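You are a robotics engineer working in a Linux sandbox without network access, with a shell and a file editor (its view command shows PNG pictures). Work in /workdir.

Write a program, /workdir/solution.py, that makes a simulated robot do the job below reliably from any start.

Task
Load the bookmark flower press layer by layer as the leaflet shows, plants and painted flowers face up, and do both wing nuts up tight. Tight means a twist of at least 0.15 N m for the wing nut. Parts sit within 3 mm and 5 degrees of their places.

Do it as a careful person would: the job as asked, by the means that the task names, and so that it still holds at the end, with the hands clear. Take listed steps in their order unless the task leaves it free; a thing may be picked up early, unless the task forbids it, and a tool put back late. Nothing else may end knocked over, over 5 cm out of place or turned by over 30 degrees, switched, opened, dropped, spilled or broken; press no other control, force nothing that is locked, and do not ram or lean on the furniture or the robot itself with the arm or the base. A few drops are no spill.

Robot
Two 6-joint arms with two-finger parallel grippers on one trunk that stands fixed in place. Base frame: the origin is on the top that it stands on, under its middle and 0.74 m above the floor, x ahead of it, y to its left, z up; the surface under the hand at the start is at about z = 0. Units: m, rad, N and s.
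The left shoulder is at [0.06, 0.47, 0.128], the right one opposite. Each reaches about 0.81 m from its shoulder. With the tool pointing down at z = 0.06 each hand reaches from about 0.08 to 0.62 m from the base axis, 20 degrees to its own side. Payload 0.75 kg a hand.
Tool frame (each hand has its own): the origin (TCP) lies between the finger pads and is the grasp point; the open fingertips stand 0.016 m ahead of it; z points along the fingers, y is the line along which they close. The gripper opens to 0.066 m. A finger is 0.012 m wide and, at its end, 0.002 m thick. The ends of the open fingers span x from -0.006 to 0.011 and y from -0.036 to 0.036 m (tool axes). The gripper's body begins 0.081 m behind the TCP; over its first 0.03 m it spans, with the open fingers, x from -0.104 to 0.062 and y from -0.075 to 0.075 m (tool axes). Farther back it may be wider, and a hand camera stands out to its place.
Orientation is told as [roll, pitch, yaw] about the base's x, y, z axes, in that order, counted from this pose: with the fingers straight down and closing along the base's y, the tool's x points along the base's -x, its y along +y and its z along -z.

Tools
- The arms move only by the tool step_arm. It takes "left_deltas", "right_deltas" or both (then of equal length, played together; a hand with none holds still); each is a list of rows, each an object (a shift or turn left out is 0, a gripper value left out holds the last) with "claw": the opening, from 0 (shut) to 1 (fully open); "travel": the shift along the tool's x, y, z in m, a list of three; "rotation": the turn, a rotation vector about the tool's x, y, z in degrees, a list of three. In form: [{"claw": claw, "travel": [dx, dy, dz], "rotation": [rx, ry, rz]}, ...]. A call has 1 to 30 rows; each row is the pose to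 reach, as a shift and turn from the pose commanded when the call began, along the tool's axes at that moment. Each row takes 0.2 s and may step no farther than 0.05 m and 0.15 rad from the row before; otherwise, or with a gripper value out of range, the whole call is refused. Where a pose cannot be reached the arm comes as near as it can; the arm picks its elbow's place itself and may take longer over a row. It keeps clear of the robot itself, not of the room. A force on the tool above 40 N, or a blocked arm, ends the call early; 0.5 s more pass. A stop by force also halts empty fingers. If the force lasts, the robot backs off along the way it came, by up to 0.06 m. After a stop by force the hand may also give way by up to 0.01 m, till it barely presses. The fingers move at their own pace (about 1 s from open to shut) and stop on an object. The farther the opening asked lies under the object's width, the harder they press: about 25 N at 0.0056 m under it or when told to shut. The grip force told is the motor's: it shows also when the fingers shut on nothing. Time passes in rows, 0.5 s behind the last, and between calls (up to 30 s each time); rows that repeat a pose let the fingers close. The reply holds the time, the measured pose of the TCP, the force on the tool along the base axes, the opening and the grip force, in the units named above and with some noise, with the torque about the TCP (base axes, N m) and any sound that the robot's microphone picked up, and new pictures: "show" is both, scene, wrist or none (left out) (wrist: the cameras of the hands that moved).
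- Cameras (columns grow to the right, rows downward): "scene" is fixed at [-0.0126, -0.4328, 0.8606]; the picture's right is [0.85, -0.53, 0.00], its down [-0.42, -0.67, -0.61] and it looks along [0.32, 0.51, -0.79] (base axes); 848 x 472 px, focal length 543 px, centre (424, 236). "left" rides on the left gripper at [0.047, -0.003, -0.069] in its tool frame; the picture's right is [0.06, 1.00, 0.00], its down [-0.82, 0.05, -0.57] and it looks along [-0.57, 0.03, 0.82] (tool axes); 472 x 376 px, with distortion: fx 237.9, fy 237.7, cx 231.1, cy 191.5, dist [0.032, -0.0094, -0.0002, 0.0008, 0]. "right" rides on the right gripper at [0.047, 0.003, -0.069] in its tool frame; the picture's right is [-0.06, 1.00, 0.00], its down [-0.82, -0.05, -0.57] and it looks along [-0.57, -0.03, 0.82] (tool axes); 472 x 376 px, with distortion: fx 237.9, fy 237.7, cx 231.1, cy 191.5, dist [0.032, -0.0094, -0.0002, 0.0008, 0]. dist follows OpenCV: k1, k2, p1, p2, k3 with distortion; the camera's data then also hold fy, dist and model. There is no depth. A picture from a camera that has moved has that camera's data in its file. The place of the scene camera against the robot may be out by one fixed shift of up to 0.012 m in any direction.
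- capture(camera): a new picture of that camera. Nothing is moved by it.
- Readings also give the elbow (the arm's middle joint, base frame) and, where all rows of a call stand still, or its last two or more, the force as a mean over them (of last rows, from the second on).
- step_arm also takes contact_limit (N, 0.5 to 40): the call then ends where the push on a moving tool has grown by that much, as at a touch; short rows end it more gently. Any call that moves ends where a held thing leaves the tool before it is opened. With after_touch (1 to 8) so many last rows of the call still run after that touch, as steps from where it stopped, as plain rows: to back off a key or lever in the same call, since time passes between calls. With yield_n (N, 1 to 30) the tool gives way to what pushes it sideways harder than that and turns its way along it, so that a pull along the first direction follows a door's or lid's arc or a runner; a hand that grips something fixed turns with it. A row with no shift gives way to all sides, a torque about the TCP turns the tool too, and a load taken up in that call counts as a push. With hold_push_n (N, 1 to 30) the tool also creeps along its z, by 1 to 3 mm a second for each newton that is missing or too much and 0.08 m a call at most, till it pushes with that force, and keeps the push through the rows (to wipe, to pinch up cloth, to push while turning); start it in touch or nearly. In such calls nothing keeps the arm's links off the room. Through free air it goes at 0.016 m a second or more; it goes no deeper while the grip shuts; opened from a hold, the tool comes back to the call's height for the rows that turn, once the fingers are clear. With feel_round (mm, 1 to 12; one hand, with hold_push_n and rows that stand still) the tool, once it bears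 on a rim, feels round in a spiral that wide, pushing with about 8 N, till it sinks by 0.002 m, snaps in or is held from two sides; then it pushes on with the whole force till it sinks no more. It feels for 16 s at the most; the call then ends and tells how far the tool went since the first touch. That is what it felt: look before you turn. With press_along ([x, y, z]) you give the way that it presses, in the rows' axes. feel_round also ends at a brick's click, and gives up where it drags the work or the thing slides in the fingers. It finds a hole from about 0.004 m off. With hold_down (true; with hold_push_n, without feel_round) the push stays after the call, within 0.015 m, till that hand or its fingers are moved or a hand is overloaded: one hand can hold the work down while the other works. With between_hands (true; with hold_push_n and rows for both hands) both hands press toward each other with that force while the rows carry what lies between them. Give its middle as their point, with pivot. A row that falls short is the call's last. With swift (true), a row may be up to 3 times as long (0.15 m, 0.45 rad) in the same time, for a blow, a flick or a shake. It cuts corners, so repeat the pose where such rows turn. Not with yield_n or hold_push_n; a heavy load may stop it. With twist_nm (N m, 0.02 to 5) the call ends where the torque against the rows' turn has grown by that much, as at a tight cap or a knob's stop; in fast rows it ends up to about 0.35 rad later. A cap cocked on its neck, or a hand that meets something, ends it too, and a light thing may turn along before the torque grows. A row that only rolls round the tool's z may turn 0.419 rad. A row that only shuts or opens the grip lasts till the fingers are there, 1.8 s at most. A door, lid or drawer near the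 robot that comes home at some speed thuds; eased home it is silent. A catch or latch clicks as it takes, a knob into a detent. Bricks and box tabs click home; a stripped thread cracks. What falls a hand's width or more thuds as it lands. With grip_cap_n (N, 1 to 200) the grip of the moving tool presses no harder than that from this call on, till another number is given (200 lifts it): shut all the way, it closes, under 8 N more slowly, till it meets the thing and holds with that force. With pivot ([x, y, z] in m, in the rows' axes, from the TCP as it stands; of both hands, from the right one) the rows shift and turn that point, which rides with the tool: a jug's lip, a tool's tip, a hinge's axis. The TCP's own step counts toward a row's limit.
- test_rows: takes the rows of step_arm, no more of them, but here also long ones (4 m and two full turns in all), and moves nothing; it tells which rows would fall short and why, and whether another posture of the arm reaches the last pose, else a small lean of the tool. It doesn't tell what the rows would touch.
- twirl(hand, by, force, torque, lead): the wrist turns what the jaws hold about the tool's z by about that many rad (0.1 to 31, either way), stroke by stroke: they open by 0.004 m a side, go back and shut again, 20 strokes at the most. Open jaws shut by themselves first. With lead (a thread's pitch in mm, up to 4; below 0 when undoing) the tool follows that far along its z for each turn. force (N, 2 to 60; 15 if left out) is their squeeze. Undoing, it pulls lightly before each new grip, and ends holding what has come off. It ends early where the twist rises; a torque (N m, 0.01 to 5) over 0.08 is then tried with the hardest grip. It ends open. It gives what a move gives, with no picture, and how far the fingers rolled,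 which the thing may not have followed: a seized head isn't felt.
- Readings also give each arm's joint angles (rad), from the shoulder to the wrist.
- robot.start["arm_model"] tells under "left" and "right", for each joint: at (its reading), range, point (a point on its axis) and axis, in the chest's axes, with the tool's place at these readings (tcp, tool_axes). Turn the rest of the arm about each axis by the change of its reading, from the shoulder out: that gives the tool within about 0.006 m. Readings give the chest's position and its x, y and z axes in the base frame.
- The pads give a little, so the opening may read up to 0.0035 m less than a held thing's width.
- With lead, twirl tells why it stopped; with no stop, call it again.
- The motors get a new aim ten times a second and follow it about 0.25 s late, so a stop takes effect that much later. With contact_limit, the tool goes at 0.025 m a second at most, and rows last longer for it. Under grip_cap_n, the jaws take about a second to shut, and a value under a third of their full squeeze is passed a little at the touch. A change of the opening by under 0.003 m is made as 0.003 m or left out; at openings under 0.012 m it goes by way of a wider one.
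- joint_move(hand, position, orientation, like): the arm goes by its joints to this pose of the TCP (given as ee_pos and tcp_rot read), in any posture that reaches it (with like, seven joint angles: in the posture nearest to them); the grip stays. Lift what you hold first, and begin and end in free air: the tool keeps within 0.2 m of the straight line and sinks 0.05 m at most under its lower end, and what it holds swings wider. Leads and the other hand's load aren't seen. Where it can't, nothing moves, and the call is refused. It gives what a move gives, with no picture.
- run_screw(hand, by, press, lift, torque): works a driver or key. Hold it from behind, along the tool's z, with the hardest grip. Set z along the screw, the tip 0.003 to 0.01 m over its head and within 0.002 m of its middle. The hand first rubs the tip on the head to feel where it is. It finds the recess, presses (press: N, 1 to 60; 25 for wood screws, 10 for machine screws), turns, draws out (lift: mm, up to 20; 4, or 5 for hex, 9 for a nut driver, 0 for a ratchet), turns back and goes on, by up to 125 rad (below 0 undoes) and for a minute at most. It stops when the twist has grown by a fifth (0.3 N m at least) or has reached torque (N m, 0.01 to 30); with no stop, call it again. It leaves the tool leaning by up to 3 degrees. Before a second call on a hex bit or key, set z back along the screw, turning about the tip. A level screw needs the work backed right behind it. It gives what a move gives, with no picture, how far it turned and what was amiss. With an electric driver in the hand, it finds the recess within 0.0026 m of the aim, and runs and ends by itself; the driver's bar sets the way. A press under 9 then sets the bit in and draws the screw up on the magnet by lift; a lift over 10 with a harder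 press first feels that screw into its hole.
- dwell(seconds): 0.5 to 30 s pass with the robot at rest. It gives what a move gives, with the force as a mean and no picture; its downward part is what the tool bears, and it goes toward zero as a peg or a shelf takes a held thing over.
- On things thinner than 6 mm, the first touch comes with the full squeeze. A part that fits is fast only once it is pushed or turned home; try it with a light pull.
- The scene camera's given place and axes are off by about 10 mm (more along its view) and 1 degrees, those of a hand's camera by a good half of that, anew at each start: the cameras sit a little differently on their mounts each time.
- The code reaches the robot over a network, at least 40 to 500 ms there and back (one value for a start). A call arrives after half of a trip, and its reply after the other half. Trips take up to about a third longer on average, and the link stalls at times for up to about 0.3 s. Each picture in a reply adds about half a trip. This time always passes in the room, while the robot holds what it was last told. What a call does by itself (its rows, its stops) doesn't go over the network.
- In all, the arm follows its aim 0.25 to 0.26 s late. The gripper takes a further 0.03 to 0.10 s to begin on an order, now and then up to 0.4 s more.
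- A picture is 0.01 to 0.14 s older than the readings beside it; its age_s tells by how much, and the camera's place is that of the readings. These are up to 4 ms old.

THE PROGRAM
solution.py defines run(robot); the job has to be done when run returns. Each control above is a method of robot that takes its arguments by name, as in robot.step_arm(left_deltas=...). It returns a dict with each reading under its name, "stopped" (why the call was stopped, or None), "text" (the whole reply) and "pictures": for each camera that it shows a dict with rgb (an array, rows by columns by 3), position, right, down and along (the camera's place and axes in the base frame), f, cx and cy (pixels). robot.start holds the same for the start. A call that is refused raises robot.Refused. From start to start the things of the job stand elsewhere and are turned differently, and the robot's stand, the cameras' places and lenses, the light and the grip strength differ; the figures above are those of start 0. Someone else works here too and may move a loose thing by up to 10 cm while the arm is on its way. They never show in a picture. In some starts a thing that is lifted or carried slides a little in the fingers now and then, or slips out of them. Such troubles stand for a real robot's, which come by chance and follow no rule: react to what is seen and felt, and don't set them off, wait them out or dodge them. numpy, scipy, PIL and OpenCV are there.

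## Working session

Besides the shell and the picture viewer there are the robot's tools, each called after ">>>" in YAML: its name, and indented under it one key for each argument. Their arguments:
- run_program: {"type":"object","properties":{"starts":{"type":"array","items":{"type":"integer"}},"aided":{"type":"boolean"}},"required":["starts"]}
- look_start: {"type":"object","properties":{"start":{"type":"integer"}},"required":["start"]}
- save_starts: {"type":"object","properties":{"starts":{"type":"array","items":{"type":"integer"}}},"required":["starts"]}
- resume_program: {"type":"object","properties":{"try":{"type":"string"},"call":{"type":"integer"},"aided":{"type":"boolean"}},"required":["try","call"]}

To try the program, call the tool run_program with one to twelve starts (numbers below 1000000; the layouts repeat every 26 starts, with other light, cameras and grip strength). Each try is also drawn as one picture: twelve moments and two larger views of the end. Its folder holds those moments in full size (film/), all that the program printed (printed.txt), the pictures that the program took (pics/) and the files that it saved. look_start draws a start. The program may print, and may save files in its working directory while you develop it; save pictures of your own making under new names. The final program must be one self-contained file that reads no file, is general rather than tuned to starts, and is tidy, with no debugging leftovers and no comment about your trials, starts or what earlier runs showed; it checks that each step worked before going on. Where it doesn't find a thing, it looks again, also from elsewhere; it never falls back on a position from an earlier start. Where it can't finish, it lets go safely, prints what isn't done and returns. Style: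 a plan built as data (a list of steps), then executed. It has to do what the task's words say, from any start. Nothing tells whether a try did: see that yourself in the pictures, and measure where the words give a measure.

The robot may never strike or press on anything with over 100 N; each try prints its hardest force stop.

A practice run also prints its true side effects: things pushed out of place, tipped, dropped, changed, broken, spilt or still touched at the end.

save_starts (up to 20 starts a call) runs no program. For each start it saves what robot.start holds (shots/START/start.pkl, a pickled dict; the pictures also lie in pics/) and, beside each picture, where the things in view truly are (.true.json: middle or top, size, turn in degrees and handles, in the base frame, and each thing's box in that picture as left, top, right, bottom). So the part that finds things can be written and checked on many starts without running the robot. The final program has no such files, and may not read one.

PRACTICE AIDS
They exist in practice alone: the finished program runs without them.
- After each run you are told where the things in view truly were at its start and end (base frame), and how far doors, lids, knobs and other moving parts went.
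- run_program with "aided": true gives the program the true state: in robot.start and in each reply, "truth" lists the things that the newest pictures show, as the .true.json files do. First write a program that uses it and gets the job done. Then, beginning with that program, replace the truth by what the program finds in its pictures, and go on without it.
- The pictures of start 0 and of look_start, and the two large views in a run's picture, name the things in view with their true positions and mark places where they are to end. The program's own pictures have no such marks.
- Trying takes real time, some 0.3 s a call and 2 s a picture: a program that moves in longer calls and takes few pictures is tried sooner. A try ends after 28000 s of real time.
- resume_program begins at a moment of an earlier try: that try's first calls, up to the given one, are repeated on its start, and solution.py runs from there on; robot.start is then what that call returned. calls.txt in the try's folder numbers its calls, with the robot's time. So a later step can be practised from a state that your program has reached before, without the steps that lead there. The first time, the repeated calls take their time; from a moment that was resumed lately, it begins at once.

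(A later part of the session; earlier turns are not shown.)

```bash
cd /workdir && cat src/a_geom.py src/b_view.py src/c_grid.py src/d_edges.py
```

```text
import copy
import itertools
import os
import pickle

import cv2
import numpy as np
from scipy import ndimage
from scipy.spatial.transform import Rotation


# ---------------------------------------------------------------- geometry

TOOL_DOWN = np.diag([-1.0, 1.0, -1.0])
FULL_GAP = 0.066
TIP = 0.016


def unit(v):
    v = np.asarray(v, float)
    return v / np.maximum(np.linalg.norm(v, axis=-1, keepdims=True), 1e-12)


def turn(vector):
    return Rotation.from_rotvec(vector).as_matrix()


def turn_of(matrix):
    return Rotation.from_matrix(matrix[:3, :3]).as_rotvec()


def frame(rotation=None, origin=(0.0, 0.0, 0.0)):
    pose = np.eye(4)
    if rotation is not None:
        pose[:3, :3] = rotation
    pose[:3, 3] = origin
    return pose


def flat_frame(x, y, z, yaw):
    return frame(turn([0.0, 0.0, yaw]), (x, y, z))


def shifted(pose, shift):
    return frame(pose[:3, :3], pose[:3, 3] + shift)


def inverse(pose):
    return frame(pose[:3, :3].T, -pose[:3, :3].T @ pose[:3, 3])


def apply(pose, points):
    return np.asarray(points, float) @ pose[:3, :3].T + pose[:3, 3]


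def nudged(pose, change):
    """The pose shifted by change[:3] and turned about its own origin by change[3:], in the outer axes."""
    return frame(turn(change[3:]) @ pose[:3, :3], pose[:3, 3] + change[:3])


def difference(pose, other):
    """The change that nudges other into pose."""
    return np.r_[pose[:3, 3] - other[:3, 3], turn_of(pose[:3, :3] @ other[:3, :3].T)]


def yaw_of(pose):
    return float(np.arctan2(pose[1, 0], pose[0, 0]))


def wrap(angle, period=2 * np.pi):
    return (angle + period / 2) % period - period / 2


def angle_between(a, b):
    return float(np.arccos(np.clip(unit(a) @ unit(b), -1.0, 1.0)))


def robust_fit(residuals, state, update, steps, scales, prior=None):
    """Gauss-Newton with a Cauchy loss; gives the state and its covariance.

    residuals(state) are the errors, update(state, change) moves the state, steps are small
    changes for the derivatives, scales are the loss widths of the successive rounds and
    prior(state) gives further errors, which are not made robust.
    """
    size = len(steps)
    normal = np.eye(size)
    for scale in scales:
        nearby = [update(state, change) for change in np.diag(steps)]
        error = residuals(state)
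        slope = np.stack([residuals(s) - error for s in nearby], 1) / steps
        weight = 1.0 / (1.0 + (error / scale) ** 2)
        normal = slope.T @ (slope * weight[:, None]) + 1e-9 * np.eye(size)
        pull = slope.T @ (weight * error)
        if prior is not None:
            error = prior(state)
            slope = np.stack([prior(s) - error for s in nearby], 1) / steps
            normal += slope.T @ slope
            pull += slope.T @ error
        state = update(state, -np.linalg.solve(normal, pull))
    return state, np.linalg.inv(normal)


POSE_STEPS = np.array([1e-5, 1e-5, 1e-5, 1e-4, 1e-4, 1e-4])


class Chain:
    """Kinematics of one arm, in the base frame."""

    JOINTS = [0, 1, 3, 4, 5, 6]

    def __init__(self, model, chest):
        self.home = np.array(model['at'])[self.JOINTS]
        self.limits = np.array(model['range'])[self.JOINTS]
        self.points = apply(chest, np.array(model['point'])[self.JOINTS])
        self.axes = unit(np.array(model['axis'])[self.JOINTS]) @ chest[:3, :3].T
        axes = Rotation.from_matrix(np.array(model['tool_axes']).T).as_matrix()
        self.tool = chest @ frame(axes, model['tcp'])

    def links(self, joints):
        """The tool's pose, and a point and the direction of each joint's axis."""
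        moved, lines = np.eye(4), []
        for point, axis, rotation in zip(self.points, self.axes, turn(self.axes * (joints - self.home)[:, None])):
            lines.append((apply(moved, point), moved[:3, :3] @ axis))
            moved = moved @ frame(rotation, point - rotation @ point)
        return (moved @ self.tool, *np.array(lines).transpose(1, 0, 2))

    def forward(self, joints):
        return self.links(joints)[0]

    def solve(self, target, joints):
        """The joints for a tool pose, searched from the given ones; None where there are none."""
        joints = np.array(joints, float)
        for _ in range(60):
            pose, points, axes = self.links(joints)
            slope = np.hstack([np.cross(axes, pose[:3, 3] - points), axes]).T
            error = difference(target, pose)
            if np.abs(error).max() < 2e-6:
                return joints
            change = slope.T @ np.linalg.solve(slope @ slope.T + 1e-6 * np.eye(6), error)
            joints += change * min(1.0, 0.35 / np.abs(change).max())
            joints[:5] = np.clip(joints[:5], self.limits[:5, 0], self.limits[:5, 1])
        return None


# ---------------------------------------------------------------- pictures

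class View:
    """One picture with its lens; pose is the camera's frame (right, down, along) on the mat."""

    def __init__(self, picture):
        self.rgb = np.asarray(picture['rgb'])[..., :3].astype(np.float32)
        self.height, self.width = self.rgb.shape[:2]
        self.focal = np.array([picture['f'], picture.get('fy', picture['f'])], float)
        self.centre = np.array([picture['cx'], picture['cy']], float) - 0.5
        self.dist = np.array(picture.get('dist', np.zeros(5)), float)
        axes = np.array([picture['right'], picture['down'], picture['along']], float).T
        self.told = frame(Rotation.from_matrix(axes).as_matrix(), picture['position'])
        self.pose = self.told
        self.hidden = np.zeros((self.height, self.width), np.uint8)

    def copy(self):
        twin = copy.copy(self)
        twin.hidden = self.hidden.copy()
        return twin

    def _distort(self, xy):
        k1, k2, p1, p2, k3 = self.dist
        x, y = xy[..., 0], xy[..., 1]
        r2 = np.minimum(x * x + y * y, 2.5)
        gain = 1 + r2 * (k1 + r2 * (k2 + r2 * k3))
        return np.stack([x * gain + 2 * p1 * x * y + p2 * (r2 + 2 * x * x),
                         y * gain + p1 * (r2 + 2 * y * y) + 2 * p2 * x * y], -1)

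    def pixels(self, points):
        """Where points given in the camera's frame show."""
        points = np.asarray(points, float)
        return self._distort(points[..., :2] / np.maximum(points[..., 2:], 1e-3)) * self.focal + self.centre

    def project(self, points):
        return self.pixels(apply(inverse(self.pose), points))

    def rays(self, pixels):
        """Directions in the camera's frame, with a depth of one."""
        seen = (np.asarray(pixels, float) - self.centre) / self.focal
        xy = seen.copy()
        for _ in range(5):
            xy += seen - self._distort(xy)
        return np.concatenate([xy, np.ones_like(xy[..., :1])], -1)

    def on_level(self, pixels, z):
        rays = self.rays(pixels) @ self.pose[:3, :3].T
        return self.pose[:3, 3] + rays * (z - self.pose[2, 3]) / np.minimum(rays[..., 2:], -1e-3)

    def inside(self, pixels, margin=2):
        return ((pixels >= margin) & (pixels <= [self.width - 1 - margin, self.height - 1 - margin])).all(-1)

    def clear(self, pixels):
        """Which pixels lie in the picture and are not hidden."""
        at = np.clip(np.round(pixels), 0, [self.width - 1, self.height - 1]).astype(int)
        return self.inside(pixels) & (self.hidden[at[..., 1], at[..., 0]] == 0)

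    def hide(self, outline, margin=3):
        corners = np.round(np.clip(outline, -3000, 3000)).astype(np.int32)
        cv2.fillPoly(self.hidden, [corners], 1)
        cv2.polylines(self.hidden, [corners], True, 1, 2 * margin)


def sample(image, pixels):
    """Bilinear reading of an image at pixel places of any shape."""
    where = [pixels[..., 1], pixels[..., 0]]
    if image.ndim == 2:
        return ndimage.map_coordinates(image, where, output=np.float32, order=1, mode='nearest')
    return np.stack([sample(image[..., k], pixels) for k in range(image.shape[2])], -1)


def blueness(rgb):
    return (rgb[..., 2] - rgb[..., 0]) / (rgb[..., 2] + rgb[..., 0] + 20.0)


def is_mat(rgb):
    return (blueness(rgb) > 0.2) & (rgb[..., 2] > 1.1 * rgb[..., 1]) & (rgb[..., 1] > 1.15 * rgb[..., 0])


def is_table(rgb):
    return (rgb[..., 1] > 1.07 * rgb[..., 0]) & (rgb[..., 1] > 1.0 * rgb[..., 2]) & (rgb[..., 2] > 0.75 * rgb[..., 1])


def line_points(view):
    """Points on the mat's thin pale lines, with the direction across the line at each."""
    image = view.rgb[..., 0] + 0.5 * view.rgb[..., 1]
    dx, dy, dxx, dxy, dyy = (ndimage.gaussian_filter(image, 1.2, order=order)
                             for order in ((0, 1), (1, 0), (0, 2), (1, 1), (2, 0)))
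    bend = (dxx + dyy) / 2 - np.hypot((dxx - dyy) / 2, dxy)
    rows, cols = np.nonzero(bend < -1.3)
    at = rows, cols
    angle = 0.5 * np.arctan2(2 * dxy[at], dxx[at] - dyy[at]) + np.pi / 2
    across = np.stack([np.cos(angle), np.sin(angle)], 1)
    offset = -(dx[at] * across[:, 0] + dy[at] * across[:, 1]) / bend[at]
    points = np.stack([cols, rows], 1) + offset[:, None] * across
    keep = (np.abs(offset) < 0.55) & view.inside(points, 4) & (dxx[at] + dyy[at] - bend[at] > 0.4 * bend[at])
    points, across = points[keep], across[keep]
    soft = cv2.GaussianBlur(view.rgb, (0, 0), 0.8)
    one, two = sample(soft, points + 4 * across), sample(soft, points - 4 * across)
    keep = (np.minimum(blueness(one), blueness(two)) > 0.17) & (np.minimum(one[:, 2], two[:, 2]) > 35)
    keep &= np.abs(one[:, 2] - two[:, 2]) < 0.12 * (one[:, 2] + two[:, 2])
    return points[keep], across[keep]


# ---------------------------------------------------------------- the mat's grid as a ruler

MAT_TOP = 0.008
MAT_HALF = np.array([0.16, 0.39])
GRID = 0.0497
GRID_LINES = (1e-3 * np.array([-148.36, -98.83, -49.32, 0.22, 49.15, 98.74, 147.4]),
              1e-3 * np.array([-348.0, -299.03, -249.02, -198.92, -149.14, -99.19, -49.65, 0.35,
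                               49.58, 99.13, 149.1, 198.87, 248.96, 298.27, 348.29]))


def nearest_line(axis, value):
    level = np.empty_like(value)
    for k, lines in enumerate(GRID_LINES):
        level[axis == k] = lines[np.abs(value[axis == k, None] - lines).argmin(1)]
    return level


class Grid:
    """The grid lines seen in one picture; they give the camera's pose over the mat."""

    def __init__(self, view):
        self.view = view
        self.focal = float(view.focal[0])
        points, across = line_points(view)
        shown = view.clear(points)
        points, across = points[shown], across[shown]
        self.rays = view.rays(points)
        self.planes = unit(np.cross(self.rays, view.rays(points + across[:, ::-1] * [1, -1])))

    def spots(self, pose, chosen=slice(None)):
        rays = self.rays[chosen] @ pose[:3, :3].T
        return pose[:2, 3] + rays[:, :2] * (MAT_TOP - pose[2, 3]) / np.minimum(rays[:, 2:], -1e-3)

    def families(self, pose):
        """For each point the axis across its line, and how far the line is from running square to it."""
        skew = (self.planes @ pose[:3, :3].T)[:, [1, 0]]
        axis = np.abs(skew).argmin(1)
        return axis, skew[np.arange(len(axis)), axis]

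    def errors(self, pose, chosen, axis, level):
        """Distances in pixels from the points to their lines."""
        planes = np.zeros((len(axis), 3))
        planes[np.arange(len(axis)), axis] = pose[2, 3] - MAT_TOP
        planes[:, 2] = level - pose[axis, 3]
        planes = planes @ pose[:3, :3]
        return self.focal * (planes * self.rays[chosen]).sum(1) / np.linalg.norm(planes[:, :2], axis=1)

    def match(self, pose, reach):
        axis, skew = self.families(pose)
        spots = self.spots(pose)
        value = spots[np.arange(len(axis)), axis]
        level = nearest_line(axis, value)
        error = self.errors(pose, slice(None), axis, level)
        near = np.linalg.norm(spots - pose[:2, 3], axis=1) < 3.2 * pose[2, 3]
        chosen = near & (np.abs(skew) < 0.1) & (np.abs(error) < reach) & (np.abs(value - level) < 0.012)
        return chosen, axis[chosen], level[chosen]

    def rough(self, guess):
        """Turns the guess till the lines run square, then slides it till they fall on the grid."""
        def lean(pose, change):
            return nudged(pose, np.r_[0, 0, 0, change])

        pose, _ = robust_fit(lambda p: self.families(p)[1] / 0.05, guess, lean, POSE_STEPS[3:],
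                             [2, 2, 1, 1, 0.5, 0.5, 0.3], lambda p: difference(p, guess)[3:] / 0.05)
        axis, skew = self.families(pose)
        height = pose[2, 3] - MAT_TOP
        reach = (self.spots(pose) - pose[:2, 3]) / height
        good = (np.abs(skew) < 0.04) & (np.linalg.norm(reach, axis=1) < 2.0)
        heights = height + np.linspace(-0.025, 0.025, 101)
        waves = np.array([np.exp(2j * np.pi / GRID * np.outer(heights, reach[good & (axis == k), k])).sum(1)
                          for k in (0, 1)])
        best = (np.abs(waves).sum(0) * (1 - 30 * (heights - height) ** 2)).argmax()
        place = -np.angle(waves[:, best]) * GRID / (2 * np.pi)
        place = guess[:2, 3] + wrap(place - guess[:2, 3], GRID)
        return frame(pose[:3, :3], (*place, MAT_TOP + heights[best]))

    def refine(self, pose, guess, spread):
        """The pose that fits best, its covariance and the number of points that bear it out."""
        cover = np.diag(spread ** 2)
        for reach in (8.0, 4.0, 2.0, 1.0):
            chosen, axis, level = self.match(pose, reach)
            pose, cover = robust_fit(lambda p: self.errors(p, chosen, axis, level) / 2.0, pose, nudged, POSE_STEPS,
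                                     [reach / 6] * 2, lambda p: difference(p, guess) / spread)
        return pose, cover, int(self.match(pose, 0.7)[0].sum())

    def locate(self, guess, spread):
        if len(self.rays) < 60:
            return guess, np.diag(spread ** 2), 0
        fits = [self.refine(first, guess, spread) for first in (guess, self.rough(guess))]
        return max(fits, key=lambda fit: fit[2] * np.exp(-0.003 * np.sum((difference(fit[0], guess) / spread) ** 2)))

    def first_fix(self, told):
        """The camera's pose over the mat from a rough pose over the table; the mat's rim tells which lines show."""
        if len(self.rays) < 200:
            return None
        level = (self.planes @ told[:3, :3].T)
        heading = np.angle(np.exp(4j * np.arctan2(level[:, 1], level[:, 0])).sum()) / 4
        square = flat_frame(0, 0, 0, -heading) @ told
        pose = self.rough(shifted(square, np.r_[-np.median(self.spots(square), 0), 0]))
        view = self.view
        pixels = np.stack(np.meshgrid(np.arange(4, view.width, 5), np.arange(4, view.height, 5)), -1).reshape(-1, 2)
        pixels = pixels[view.clear(pixels)]
        view.pose = pose
        spots = view.on_level(pixels, MAT_TOP)[:, :2]
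        colours = sample(view.rgb, pixels)
        near = np.linalg.norm(spots - pose[:2, 3], axis=1) < 0.6
        mat, table = spots[near & is_mat(colours)], spots[near & is_table(colours)]
        shifts = GRID * np.array(list(itertools.product(range(-5, 6), range(-9, 10))))
        scores = np.array([(np.abs(mat + shift) < MAT_HALF).all(1).sum()
                           - (np.abs(table + shift) < MAT_HALF).all(1).sum() for shift in shifts])
        best, second = np.argsort(-scores)[:2]
        if scores[best] - scores[second] < 20:
            return None
        pose = shifted(pose, np.r_[shifts[best], 0])
        pose, _, count = self.refine(pose, pose, np.array([0.01] * 3 + [0.03] * 3))
        return pose if count > 200 else None


# ---------------------------------------------------------------- fitting outlines

def normals_in(view, pose, points, along, outward):
    """Pixels of outline points (pose: the thing in the camera's frame) and the outward normals there."""
    pixels = view.pixels(apply(pose, points))
    tangent = unit(view.pixels(apply(pose, points + 1e-4 * along)) - pixels)
    normals = tangent[:, ::-1] * [1, -1]
    side = ((view.pixels(apply(pose, points + 1e-4 * outward)) - pixels) * normals).sum(1)
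    return pixels, normals * np.where(side < 0, -1, 1)[:, None]


def find_edges(image, pixels, normals, reach, inner=None, outer=None):
    """The sharpest edge along each normal, and its steepness.

    In a grey image only rises count. inner(colours) and outer(colours) weigh an edge by what lies next to it.
    """
    offsets = np.arange(-reach - 3.0, reach + 3.01, 0.5)
    profile = sample(image, pixels[:, None] + offsets[None, :, None] * normals[:, None])
    rise = 2 * ndimage.gaussian_filter1d(profile, 1.2, axis=1, order=1)
    if image.ndim == 3:
        rise = np.linalg.norm(rise, axis=2) / np.sqrt(3)
    peaks = (rise[:, 5:-5] >= rise[:, 4:-6]) & (rise[:, 5:-5] >= rise[:, 6:-4])
    worth = peaks * rise[:, 5:-5] * (1 - 0.5 * (offsets[5:-5] / (reach + 1)) ** 2)
    if inner is not None:
        worth = worth * inner(profile[:, :-10])
    if outer is not None:
        worth = worth * outer(profile[:, 10:])
    rows, best = np.arange(len(worth)), worth.argmax(1) + 5
    before, peak, after = rise[rows, best - 1], rise[rows, best], rise[rows, best + 1]
    between = np.clip((after - before) / np.maximum(2 * (2 * peak - before - after), 1e-6), -0.5, 0.5)
    return pixels + (offsets[best] + 0.5 * between)[:, None] * normals, worth.max(1)


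def finger_outline(gap, side):
    """The corners of one finger's outline as its camera sees it, in the tool's frame."""
    corners = np.array([[0.01395, 0.01558, -0.014], [0.0083, 0.001, 0.016], [0.0083, 0.0, 0.016],
                        [-0.0019, 0.0, 0.016], [-0.01593, 0.00393, -0.024]])
    corners[:, 1] = (corners[:, 1] + gap / 2) * side
    return corners


def finger_edges(gap, side):
    corners = finger_outline(gap, side)
    points, along, outward = [], [], []
    for start, count, out in ((0, 14, (1, 0, 0)), (2, 10, (0, -side, 0)), (3, 16, (0, -side, 0))):
        run = corners[start + 1] - corners[start]
        points.append(corners[start] + np.outer(np.linspace(0.15, 0.85, count), run))
        along.append(np.tile(unit(run), (count, 1)))
        outward.append(np.tile(out, (count, 1)))
    return [np.vstack(part).astype(float) for part in (points, along, outward)]


def hide_fingers(view, mount, gap):
    for side in (-1, 1):
        corners = finger_outline(gap, side)
        top = corners[1] + np.outer(np.linspace(2.4, 0, 8), corners[0] - corners[1])
        bottom = corners[3] + np.outer(np.linspace(0, 2.4, 8), corners[4] - corners[3])
        pixels = view.pixels(apply(inverse(mount), np.vstack([top, corners[2], bottom])))
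        view.hide(np.vstack([pixels, [view.centre + [side * 900, 900]]]))


def fit_mount(shots, told):
    """The camera's true frame in the tool's, from (view, finger gap) pairs; its covariance; the share that fits."""
    spread = np.array([0.008, 0.008, 0.012, 0.012, 0.012, 0.012])
    models = [(view, finger_edges(gap, side)) for view, gap in shots for side in (-1, 1)]

    def fitted(mount, found, width):
        def errors(pose):
            return np.concatenate([((view.pixels(apply(inverse(pose), model[0])) - spots) * normals).sum(1)[good]
                                   for (view, model), (spots, normals, good) in zip(models, found)])
        mount, cover = robust_fit(errors, mount, nudged, POSE_STEPS, width, lambda p: difference(p, told) / spread)
        return mount, cover, errors(mount)

    found = []
    shifts = np.stack(np.meshgrid(np.arange(-70, 71, 2), np.arange(-70, 71, 2)), -1).reshape(-1, 1, 2)
    for view, model in models:
        pixels, normals = normals_in(view, inverse(told), *model)
        light = np.clip(cv2.GaussianBlur(view.rgb.max(2), (0, 0), 1.0), 45, 85)
        score = (sample(light, pixels + shifts + 3 * normals) - sample(light, pixels + shifts - 3 * normals)).sum(1)
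        found.append((pixels + shifts[score.argmax()], normals, np.ones(len(pixels), bool)))
    mount, cover, error = fitted(told, found, [50, 20, 8, 4])
    for reach in (6, 4, 2, 2):
        found = []
        for view, model in models:
            pixels, normals = normals_in(view, inverse(mount), *model)
            light = view.rgb.max(2)
            spots, rise = find_edges(np.minimum(light, 95) if reach > 2 else light, pixels, normals, reach)
            found.append((spots, normals, (rise > 6) & view.inside(spots)))
        mount, cover, error = fitted(mount, found, [reach / 4] * 2)
    return mount, cover, float((np.abs(error) < 0.8).sum()) / (40 * len(models))


def fit_outline(views, shape, guess, spread, reaches=(10, 6, 3, 2, 1.5), axes=None):
    """The pose of a shape, the share of its visible outline that fits, and the covariance.

    spread says how far the guess may be out, along and about the given axes (the mat's, if left out).
    """
    basis = np.kron(np.eye(2), np.eye(3) if axes is None else axes[:3, :3])
    pose, cover, error, shown = guess, np.diag(np.square(spread)), np.zeros(0), 0
    for reach in reaches:
        found = [shape.find(view, pose, reach) for view in views]
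        weights = np.concatenate([part[3] for part in found])
        shown = len(weights)
        if np.count_nonzero(weights) < 10:
            return pose, 0.0, cover

        def errors(state):
            return weights * np.concatenate([((view.project(apply(state, points)) - spots) * normals).sum(1)
                                             for view, (points, spots, normals, _) in zip(views, found)])
        pose, cover = robust_fit(errors, pose, nudged, POSE_STEPS, [reach / 3, reach / 4],
                                 lambda p: difference(p, guess) @ basis / spread)
        error = errors(pose)[weights > 0] / np.sqrt(weights[weights > 0])
    return pose, float((np.abs(error) < 0.8).sum()) / max(shown, 30), cover


def circle(count):
    """Unit vectors round the z axis, and the directions along the circle at them."""
    angle = np.linspace(0, 2 * np.pi, count, endpoint=False)
    ring = np.stack([np.cos(angle), np.sin(angle), 0 * angle], 1)
    return ring, np.cross([0, 0, 1.0], ring)


NO_EDGES = (np.zeros((0, 3)), np.zeros((0, 2)), np.zeros((0, 2)), np.zeros(0))


class Flat:
    """A flat part with holes. Its frame: the middle of the top face, x along it, z up."""

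    half, height, holes = np.zeros(2), 0.0, np.zeros((1, 3))

    def corners(self):
        return np.array([[x * self.half[0], y * self.half[1], z] for z in (0, -self.height)
                         for x, y in ((-1, -1), (1, -1), (1, 1), (-1, 1))])

    @property
    def box(self):
        return np.r_[-self.half, -self.height], np.r_[self.half, 0.0]

    def mouths(self):
        """Where the bolts go in."""
        return self.holes - [0, 0, self.height]

    def rim(self, eye, points, along, outward):
        """Edge points with their weights; a wall that shows too narrow to be told apart counts by its middle."""
        sight = eye - points
        depth = np.linalg.norm(np.cross(sight, along), axis=1) * np.linalg.norm(sight, axis=1)
        wall = self.height * (sight * outward).sum(1) / depth
        narrow = (wall > 0) & (wall < 0.008)
        return points - np.outer(narrow, [0, 0, self.height / 2]), along, outward, np.where(wall < 0.001, 1.0, 0.4)

    def hide(self, view, pose, margin=3):
        corners = self.corners()
        points = apply(pose, (corners[:, None, None] + (corners[:, None] - corners[:, None, None])
                              * np.linspace(0, 1, 7)[:, None]).reshape(-1, 3))
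        points = points[apply(inverse(view.pose), points)[:, 2] > 0.015]
        if len(points) > 2:
            view.hide(cv2.convexHull(view.project(points).astype(np.float32))[:, 0], margin)

    def find(self, view, pose, reach):
        """The outline points that show, where their edges are found, the normals, and weights (0: no edge)."""
        seen = inverse(view.pose) @ pose
        face = view.pixels(apply(seen, self.face()))
        points, along, outward, weight = self.edges(inverse(seen)[:3, 3])
        pixels, normals = normals_in(view, seen, points, along, outward)
        shown = view.clear(pixels + 2 * normals) & view.clear(pixels - 2 * normals)
        shown &= apply(seen, points)[:, 2] > 0.02
        if view.clear(face).sum() < 12 or shown.sum() < 12:
            return NO_EDGES
        colour = np.median(sample(view.rgb, face[view.clear(face)]), 0)

        def like_top(colours):
            tint = np.linalg.norm(unit(colours + 10) - unit(colour + 10), axis=-1)
            shade = np.minimum(colours.sum(-1) / (colour.sum() + 1), 0.85) / 0.85
            return np.exp(-(tint / 0.12) ** 2) * shade ** 3

        spots, rise = find_edges(view.rgb, pixels[shown], normals[shown], reach, like_top)
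        return points[shown], spots, normals[shown], weight[shown] * np.clip(rise / 12, 0, 1) * (rise > 3)


class Slab(Flat):
    """A board or a sheet."""

    def __init__(self, length, width, height, drilled=True):
        self.half = np.array([length, width]) / 2
        self.height = height
        self.holes = np.array([[-HOLE_SPAN / 2, 0, 0], [HOLE_SPAN / 2, 0, 0]])
        self.drilled = drilled

    def face(self):
        x, y = np.meshgrid(np.linspace(-0.92, 0.92, 60), np.linspace(-0.85, 0.85, 15))
        return np.stack([x.ravel() * self.half[0], y.ravel() * self.half[1], 0 * x.ravel()], 1)

    def edges(self, eye):
        """Outline points seen from eye: places, directions along and outward, and how sharply each is defined."""
        parts = []
        for axis, count in ((0, 16), (1, 44)):
            for sign in (-1, 1):
                along, outward = np.eye(3)[1 - axis], sign * np.eye(3)[axis]
                points = np.outer(np.linspace(-1, 1, count) * (self.half[1 - axis] - 0.004), along)
                points += outward * self.half[axis]
                parts.append(self.rim(eye, points, np.tile(along, (count, 1)), np.tile(outward, (count, 1))))
        ring, along = circle(20)
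        for hole in self.holes if self.drilled else ():
            parts.append((hole + HOLE_RADIUS * ring, along, -ring, np.ones(20)))
        return [np.concatenate(part) for part in zip(*parts)]


class Washer(Flat):
    half, height, bore = np.array([0.01, 0.01]), 0.002, 0.0035

    def __init__(self, drilled=True):
        self.drilled = drilled

    def face(self):
        return np.vstack([radius * circle(24)[0] for radius in (0.0055, 0.008)])

    def edges(self, eye):
        ring, along = circle(48)
        parts = [self.rim(eye, self.half[0] * ring, along, ring)]
        if self.drilled:
            parts.append((self.bore * ring[::2], along[::2], -ring[::2], np.ones(24)))
        return [np.concatenate(part) for part in zip(*parts)]


HOLE_SPAN = 0.166
HOLE_RADIUS = 0.0038
STRIP = Slab(0.19, 0.054, 0.004)
BOARD = Slab(0.2, 0.058, 0.012)
BASE = Slab(0.2, 0.058, 0.014, drilled=False)
WASHER = Washer()
THREADED_BOARD = Slab(0.2, 0.058, 0.012, drilled=False)
THREADED_WASHER = Washer(drilled=False)
BASE_TOP = MAT_TOP + BASE.height
BOLT_TOP = 0.068


def greyness(rgb):
    return np.exp(-((rgb.max(-1) - rgb.min(-1)) / (rgb.max(-1) + 10) / 0.2) ** 2)


class Bolts:
    """The bright upper parts of both bolts, in the frame of the base; a bolt with a washer is told by the washer."""

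    RADIUS, TIP_RADIUS, CHAMFER, BRIGHT_FROM = 0.003, 0.0021, 0.0009, 0.044

    def __init__(self, stack_top, washers=()):
        self.washers = {end: [end * HOLE_SPAN / 2, 0, stack_top + WASHER.height - BASE_TOP] for end in washers}
        self.heights = np.arange(BOLT_TOP - 0.0015, max(stack_top + 0.002, self.BRIGHT_FROM), -0.0012) - BASE_TOP
        self.tips = BASE.holes + [0, 0, BOLT_TOP - BASE_TOP]

    def shafts(self):
        return BASE.holes[:, None] + np.outer(self.heights, [0, 0, 1.0])

    def find(self, view, pose, reach):
        seen = inverse(view.pose) @ pose
        eye, parts = inverse(seen)[:3, 3], [NO_EDGES]
        ring, along = circle(24)
        for place in self.washers.values():
            points, spots, normals, weights = THREADED_WASHER.find(view, pose @ frame(None, place), reach)
            parts.append((points + place, spots, normals, 0.5 * weights))
        for end, tip, shaft in zip((-1, 1), self.tips, self.shafts()):
            depth = apply(seen, tip)[2]
            if depth < 0.03 or end in self.washers:
                continue
            radius = view.focal[0] * self.RADIUS / depth
            side = unit(np.cross([0, 0, 1.0], eye - tip))
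            outward = np.repeat([side, -side], len(shaft), 0)
            lines = [(np.vstack([shaft, shaft]) + self.RADIUS * outward, np.tile([0, 0, 1.0], (len(outward), 1)),
                      outward, view.rgb, greyness, min(reach, radius))]
            if radius > 3.5:
                away = ring @ (tip - eye) / (eye - tip)[2]
                far = away > 0.3 * away.max()
                crest = np.where(away[:, None] > 1, self.TIP_RADIUS * ring, self.RADIUS * ring - [0, 0, self.CHAMFER])
                lines.append((tip + crest[far], along[far], ring[far], view.rgb, greyness, min(reach, 0.5 * radius)))
                lines.append((tip + self.TIP_RADIUS * ring[~far], along[~far], ring[~far], -view.rgb.min(2), None,
                              min(reach, 0.3 * radius)))
            for points, run, out, image, inner, span in lines:
                pixels, normals = normals_in(view, seen, points, run, out)
                shown = view.clear(pixels + 2 * normals) & view.clear(pixels - 2 * normals)
                if shown.any():
                    spots, rise = find_edges(image, pixels[shown], normals[shown], np.ceil(2 * span) / 2, inner)
                    parts.append((points[shown], spots, normals[shown], np.clip(rise / 12, 0, 1) * (rise > 3)))
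        return [np.concatenate(part) for part in zip(*parts)]
```

```bash
cd /workdir && cat src/e_nut.py src/f_find.py src/g_room.py
```

```text
def brassiness(rgb):
    return (rgb[..., 0] - rgb[..., 2]) / (rgb[..., 0] + rgb[..., 2] + 20.0)


def like_nut(rgb):
    """From 0 to 1: how like brass a colour is, be it in the light or dark and greenish where it mirrors the room."""
    red, green = rgb[..., 0] - rgb[..., 2], rgb[..., 1] - rgb[..., 2]
    deep = np.clip(10 * green / (rgb[..., 1] + rgb[..., 2] + 12) - 0.9, 0, 1)
    return deep * np.clip((green - 0.58 * red) / (0.1 * np.abs(red) + 1), 0.15, 1)


class WingNut:
    """A hub with two wings. Its frame: the middle of the hub's underside, x along the wings, z up the bore."""

    HUB = np.array([(6.4, 0.0), (6.75, 0.4), (6.75, 7.2), (6.4, 7.6)]) / 1000
    WING = np.array([(5.4, 2.0), (10.95, 2.95), (16.35, 8.9), (16.3, 14.7), (13.1, 16.55), (8.8, 13.75), (5.4, 7.85)]) / 1000
    THICKNESS = 0.003
    MIDDLE = np.array([0.0, 0.0, 0.008])
    GRIP_HEIGHT = 0.0118
    half, height, holes = np.array([0.00675, 0.01635]), 0.0166, np.zeros((1, 3))

    def __init__(self):
        wing = np.array([(x, side * self.THICKNESS / 2, z) for x, z in self.WING for side in (-1, 1)])
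        self.pieces = [np.vstack([circle(20)[0] * radius + [0, 0, z] for radius, z in self.HUB]), wing, wing * [-1, 1, 1]]
        self.points = np.vstack(self.pieces)
        self.box = self.points.min(0), self.points.max(0)
        self.turns = Rotation.random(3000, random_state=0).as_matrix()
        self.widths = np.array([((self.points - self.MIDDLE) @ way.T @ circle(24)[0].T).max(0) for way in self.turns])

    def mouths(self):
        return self.holes

    def guesses(self, view, blob, z, count):
        """Poses at this height in which the nut would be as wide in all directions as a blob of pixels."""
        middle = view.on_level(blob.mean(0), z)
        sight = middle - view.pose[:3, 3]
        across = unit(np.cross(view.pose[:3, 1], sight))
        axes = np.c_[across, np.cross(unit(sight), across), unit(sight)]
        rays = view.rays(blob) @ view.pose[:3, :3].T @ axes
        ring = circle(24)[0]
        errors = (rays / rays[:, 2:] @ ring.T).max(0) * np.linalg.norm(sight) - self.widths
        shifts = errors @ ring / 12
        errors -= shifts @ ring.T + 0.7 * errors.mean(1, keepdims=True)
        misses, poses = errors.std(1), []
        while len(poses) < count and misses.min() < 0.0015:
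            best = misses.argmin()
            poses.append(frame(axes @ self.turns[best], middle + axes @ shifts[best]) @ frame(None, -self.MIDDLE))
            alike = (self.turns * self.turns[best]).sum(1)
            misses[(np.abs(alike[:, 0]) > 0.9) & (alike[:, 2] > 0.9)] = np.inf
        return poses

    def outlines(self, view, pose):
        """For each convex piece the corners of its outline: as points of the nut, and as pixels."""
        seen = inverse(view.pose) @ pose
        for piece in self.pieces:
            pixels = view.pixels(apply(seen, piece))
            order = cv2.convexHull(pixels.astype(np.float32), returnPoints=False)[:, 0]
            yield piece[order], pixels[order]

    def hide(self, view, pose, margin=3):
        for _, pixels in self.outlines(view, pose):
            view.hide(pixels, margin)

    def find(self, view, pose, reach):
        if apply(inverse(view.pose) @ pose, self.points)[:, 2].min() < 0.02:
            return NO_EDGES
        pieces = []
        for corners, pixels in self.outlines(view, pose):
            runs = np.roll(pixels, -1, 0) - pixels
            marks = np.r_[0, np.cumsum(np.linalg.norm(runs, axis=1))]
            steps = np.linspace(0, marks[-1], 40, endpoint=False) + marks[-1] / 80
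            points = np.stack([np.interp(steps, marks, np.r_[column, column[0]]) for column in corners.T], 1)
            normals = unit(runs[:, ::-1] * [1, -1])
            pieces.append((points, normals[np.searchsorted(marks, steps) - 1], normals, (normals * pixels).sum(1)))
        points, normals = (np.vstack([piece[k] for piece in pieces]) for k in (0, 1))
        pixels = view.project(apply(pose, points))
        shown = view.clear(pixels + 2 * normals) & view.clear(pixels - 2 * normals)
        for _, _, sides, levels in pieces:
            shown &= ((pixels + 1.5 * normals) @ sides.T - levels).max(1) > 0.7
        if shown.sum() < 12:
            return NO_EDGES
        spots, rise = find_edges(view.rgb, pixels[shown], normals[shown], reach,
                                 lambda colours: 0.05 + like_nut(colours), lambda colours: 1.1 - like_nut(colours))
        return points[shown], spots, normals[shown], np.clip(rise / 8, 0, 1) * (rise > 2)


NUT = WingNut()


# ---------------------------------------------------------------- finding parts

SHAPES = {'card': STRIP, 'pansy sheet': STRIP, 'blotter': STRIP, 'fern sheet': STRIP,
          'top board': BOARD, 'base': BASE, 'washer': WASHER, 'wing nut': NUT}
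RAIL_TOP = 0.017


class Part:
    """A thing that was seen: what it is, its pose over the mat, and the picture that showed it."""

    def __init__(self, kind, pose, view, guesses=()):
        self.kind, self.pose, self.view, self.guesses = kind, pose, view, list(guesses)
        self.shape = SHAPES[kind]

    @property
    def middle(self):
        return apply(self.pose, np.mean(self.shape.box, 0))


def materials(rgb):
    """Masks of what the colours may be made of."""
    shape = rgb.shape[:-1]
    hsv = cv2.cvtColor(np.asarray(rgb, np.float32).reshape(-1, 1, 3) / 255, cv2.COLOR_RGB2HSV).reshape(*shape, 3)
    hue, colour, light = hsv[..., 0], hsv[..., 1], hsv[..., 2]

    def hues(low, high):
        return (hue - low) % 360 < high - low

    return {'ground': is_mat(rgb) | (is_table(rgb) & (colour > 0.1) & (colour < 0.4)),
            'wood': hues(20, 42) & (colour > 0.28) & (colour < 0.7) & (light > 0.3),
            'pink': hues(310, 370) & (colour > 0.14) & (colour < 0.42) & (light > 0.45),
            'white': (colour < 0.15) & (light > 0.55),
            'grey': (colour < 0.22) & (light > 0.25),
            'green': hues(75, 150) & (colour > 0.28),
            'violet': hues(250, 345) & (colour > 0.42) & (light > 0.3),
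            'brass': hues(39, 68) & (colour > 0.62) & (light > 0.14),
            'paint': (hues(-15, 14) | hues(45, 65)) & (colour > 0.6) & (light > 0.4)}


class Plan:
    """A picture laid out flat at one height, as seen from above."""

    def __init__(self, view, z, step, reach):
        height = view.pose[2, 3] - z
        self.middle = view.pose[:2, 3] + 0.8 * height * view.pose[:2, 2]
        self.step, self.size = step, 2 * int(min(reach, 2.2 * height) / step)
        self.spots = self.place(np.stack(np.meshgrid(*[np.arange(self.size)] * 2), -1))
        points = np.concatenate([self.spots, np.full((self.size, self.size, 1), z)], -1)
        pixels = view.project(points).astype(np.float32)
        self.rgb = cv2.remap(view.rgb, pixels[..., 0], pixels[..., 1], cv2.INTER_LINEAR)
        self.clear = view.clear(pixels) & (apply(inverse(view.pose), points)[..., 2] > 0.02)
        self.clear &= np.linalg.norm(self.spots - view.pose[:2, 3], axis=-1) < 2.6 * height

    def place(self, cells):
        return self.middle + (np.asarray(cells) - self.size / 2) * self.step

    def oblongs(self, evidence, half):
        """Places and yaws of oblongs of this size; evidence is above zero on them and below it on the ground."""
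        image = np.dstack([evidence, np.maximum(evidence, 0)]).astype(np.float32) * self.clear[..., None]
        inner = tuple(int(n) | 1 for n in 2 * half / self.step)
        outer = tuple(n + 2 * int(0.008 / self.step) for n in inner)
        best, yaws = np.zeros(evidence.shape, np.float32), np.zeros(evidence.shape)
        for yaw in range(0, 180, 5):
            matrix = cv2.getRotationMatrix2D((self.size / 2, self.size / 2), yaw, 1)
            turned = cv2.warpAffine(image, matrix, evidence.shape)
            inside = cv2.boxFilter(turned, -1, inner, normalize=False, borderType=cv2.BORDER_CONSTANT)
            around = cv2.boxFilter(turned[..., 1], -1, outer, normalize=False, borderType=cv2.BORDER_CONSTANT)
            score = (inside[..., 0] - 1.5 * (around - inside[..., 1])) / np.prod(inner)
            score = cv2.warpAffine(score, matrix, evidence.shape, flags=cv2.WARP_INVERSE_MAP | cv2.INTER_LINEAR)
            yaws[score > best] = np.radians(yaw)
            best = np.maximum(best, score)
        found = []
        while best.max() > 0.25 and len(found) < 5:
            at = np.unravel_index(best.argmax(), best.shape)
            found.append((*self.spots[at], yaws[at]))
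            local = (self.spots - self.spots[at]) @ turn([0, 0, yaws[at]])[:2, :2]
            best[(np.abs(local) < half * [1.7, 1.5]).all(-1)] = 0
        return found


def shares_on(view, points):
    """How much of the points shows, and the shares of the materials there."""
    pixels = view.project(points)
    shown = view.clear(pixels) & (apply(inverse(view.pose), points)[:, 2] > 0.02)
    masks = materials(sample(view.rgb, pixels))
    return shown.mean(), {name: (mask & shown).sum() / max(shown.sum(), 1) for name, mask in masks.items()}


def slab_kind(view, pose):
    """What a slab is, told by its face; None where too little of it shows."""
    shown, share = shares_on(view, apply(pose, STRIP.face()))
    if shown < 0.5:
        return None
    if share['pink'] > 0.75:
        return 'blotter'
    if share['white'] > 0.35 and max(share['green'], share['violet']) > 0.04:
        return 'fern sheet' if share['green'] > share['violet'] else 'pansy sheet'
    if share['wood'] > 0.5 and share['paint'] > 0.05:
        return 'top board'
    return 'card' if share['wood'] > 0.8 else None


def has_bolts(view, pose, stack_top):
    """Whether a slab at this pose has the bolts standing on it."""
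    press = flat_frame(*pose[:2, 3], BASE_TOP, yaw_of(pose))
    looks = [shares_on(view, apply(press, shaft)) for shaft in Bolts(stack_top).shafts()]
    return any(shown > 0.5 and share['grey'] > 0.6 for shown, share in looks)


def fit_lying(views, shape, guess):
    """The pose of a flat part that lies still, laid level where it is so, and the share of its outline that fits."""
    pose, share, cover = fit_outline(views, shape, guess, np.array([0.01, 0.01, 0.008, 0.08, 0.08, 0.1]))
    levels = np.array([RAIL_TOP, MAT_TOP, 0.0]) + shape.height
    level = levels[np.abs(levels - pose[2, 3]).argmin()]
    if abs(level - pose[2, 3]) < 0.002 + 3 * np.sqrt(cover[2, 2]):
        eye = views[0].pose[:3, 3]
        middle = eye + (pose[:3, 3] - eye) * (level - eye[2]) / (pose[2, 3] - eye[2])
        flat, flat_share, _ = fit_outline(views, shape, flat_frame(*middle, yaw_of(pose)),
                                          np.array([0.005, 0.005, 1e-5, 1e-4, 1e-4, 0.05]), (5, 3, 2, 1.5))
        if flat_share > share - 0.08:
            return flat, flat_share
    return pose, share


def slab_guesses(view, z):
    plan = Plan(view, z, 0.002, 0.42)
    masks = materials(plan.rgb)
    faces = (masks['wood'] | masks['paint'], masks['pink'], masks['white'] | masks['green'] | masks['violet'])
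    return [flat_frame(x, y, z, yaw) for face in faces
            for x, y, yaw in plan.oblongs(1.0 * face - (masks['ground'] & ~face), STRIP.half + 0.001)]


def find_slabs(view):
    """The boards and sheets that lie loose in a picture."""
    parts = []
    for guess in slab_guesses(view, 0.02):
        kind = slab_kind(view, guess)
        if kind is None:
            continue
        if kind == 'card':
            pose, share, _ = fit_outline([view], BASE, shifted(guess, [0, 0, BASE_TOP - guess[2, 3]]), ON_MAT)
            if share > 0.5 and has_bolts(view, pose, BASE_TOP):
                parts.append(Part('base', pose, view))
                continue
        pose, share = fit_lying([view], SHAPES[kind], guess)
        if share > 0.6 and -0.002 < pose[2, 3] < 0.06 and slab_kind(view, pose) == kind:
            parts.append(Part(kind, pose, view))
    return parts


ON_MAT = np.array([0.01, 0.01, 1e-5, 1e-4, 1e-4, 0.1])


def find_washers(view):
    plan = Plan(view, RAIL_TOP, 0.001, 0.25)
    grey = np.float32(materials(plan.rgb)['grey'] & ~is_table(plan.rgb) & plan.clear)
    radius = np.hypot(*np.meshgrid(*[np.arange(-16, 17)] * 2))
    face, around = (radius > 4) & (radius < 8.6), (radius > 12) & (radius < 16)
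    score = cv2.filter2D(grey, -1, np.float32(face / face.sum() - around / around.sum()))
    parts = []
    for _ in range(6):
        at = np.unravel_index(score.argmax(), score.shape)
        if score[at] < 0.55:
            break
        score[np.linalg.norm(plan.spots - plan.spots[at], axis=-1) < 0.015] = 0
        pose, share = fit_lying([view], WASHER, flat_frame(*plan.spots[at], RAIL_TOP, 0))
        if share > 0.6 and -0.004 < pose[2, 3] < 0.06:
            parts.append(Part('washer', pose, view))
    return parts


NUT_SPREAD = np.array([0.006, 0.006, 0.006, 0.3, 0.3, 0.3])


def brass_blobs(view):
    """For each patch of brass its pixels: as they are, and with the pale glare that adjoins them."""
    soft = cv2.GaussianBlur(view.rgb, (0, 0), 0.7)
    brass = materials(soft)['brass'] & (view.hidden == 0)
    patches, count = ndimage.label(ndimage.binary_dilation(brass, iterations=2))
    warm, _ = ndimage.label(brass | ((brassiness(soft) > 0.2) & (view.hidden == 0)))
    for number in range(1, count + 1):
        patch = brass & (patches == number)
        if patch.sum() >= 15:
            yield [np.argwhere(mask)[:, ::-1].astype(float) for mask in (patch, np.isin(warm, warm[patch]))]


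def fit_nut(views, guesses):
    """The best of the fits from these guesses: the pose and the share of its outline that fits."""
    fits = [fit_outline(views, NUT, guess, NUT_SPREAD, (6, 4, 3, 2, 2))[:2] for guess in guesses]
    return max(fits, key=lambda fit: fit[1], default=(None, 0.0))


def is_brass(view, pose):
    """Whether the picture is brass-coloured where a nut at this pose would show."""
    inside = np.zeros_like(view.hidden)
    for _, pixels in NUT.outlines(view, pose):
        cv2.fillPoly(inside, [np.round(pixels).astype(np.int32)], 1)
    colours = view.rgb[(inside > 0) & (view.hidden == 0)]
    yellow = (colours[:, 1] - colours[:, 2] > 0.645 * (colours[:, 0] - colours[:, 2])) & (brassiness(colours) > 0.2)
    return len(colours) > 20 and yellow.mean() > 0.45


def find_nuts(view, z=MAT_TOP + 0.004):
    parts = []
    for blobs in brass_blobs(view):
        if np.linalg.norm(view.on_level(blobs[0].mean(0), z) - view.pose[:3, 3]) < 0.42:
            guesses = [guess for blob in blobs for guess in NUT.guesses(view, blob, z, 4)]
            pose, share = fit_nut([view], guesses)
            if share > 0.55 and is_brass(view, pose):
                parts.append((share, Part('wing nut', pose, view, guesses)))
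    parts = [part for _, part in sorted(parts, key=lambda found: -found[0])]
    return [part for rank, part in enumerate(parts)
            if all(np.linalg.norm(part.middle - better.middle) > 0.015 for better in parts[:rank])]


# ---------------------------------------------------------------- keeping clear

def box_points(low, high, step):
    """Points over the faces of a box."""
    axes = [np.linspace(a, b, int(np.ceil((b - a) / step)) + 1) for a, b in zip(low, high)]
    points = np.stack(np.meshgrid(*axes), -1).reshape(-1, 3)
    return points[(np.isclose(points, low) | np.isclose(points, high)).any(1)]


BODY = np.vstack([box_points((-0.036, -0.075, -0.111), (0.036, 0.075, -0.081), 0.02),
                  box_points((0.035, -0.016, -0.095), (0.064, 0.016, -0.06), 0.02),
                  box_points((-0.118, -0.026, -0.16), (-0.04, 0.026, -0.1), 0.02),
                  box_points((-0.04, -0.04, -0.24), (0.04, 0.04, -0.111), 0.03)])


def finger_points(gap, depths=(0, 0.004, 0.008, 0.014, 0.021, 0.03, 0.04, 0.05, 0.065, 0.08)):
    """Points over both fingers at these distances from their ends, in the tool's frame."""
    return np.array([(x, side * (gap / 2 + y), TIP - depth) for depth in depths for side in (-1, 1)
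                     for x in np.linspace(max(-0.002 - 0.35 * depth, -0.022), min(0.0085 + 0.19 * depth, 0.022), 3)
                     for y in (0, min(0.002 + 0.49 * depth, 0.025))])


class Block:
    """A box to keep clear of."""

    def __init__(self, pose, low, high):
        self.back = inverse(pose @ frame(None, (np.array(low) + high) / 2))
        self.half = (np.array(high) - low) / 2

    def distance(self, points):
        beyond = np.abs(apply(self.back, points)) - self.half
        return float((np.linalg.norm(np.maximum(beyond, 0), axis=1) + np.minimum(beyond.max(1), 0)).min())


def floor_under(points):
    return np.where((np.abs(points[..., :2]) < MAT_HALF + 0.001).all(-1), MAT_TOP, 0.0)


def headroom(points):
    return float((points[:, 2] - floor_under(points)).min())


def cluttered(view, points):
    """The share of the points at which the picture shows something other than bare mat or table."""
    pixels = view.project(points)
    colours = sample(cv2.medianBlur(view.rgb, 5), pixels)
    taken = ~materials(colours)['ground'] & (colours.max(1) > 45) & (blueness(colours) < 0.12)
    return float((taken & view.clear(pixels)).mean())


LEAFLET = Block(frame(turn([0, np.radians(20), 0]), (MAT_HALF[0] + 0.002, 0, 0)), (0, -0.23, 0), (0.1, 0.23, 0.3))
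```

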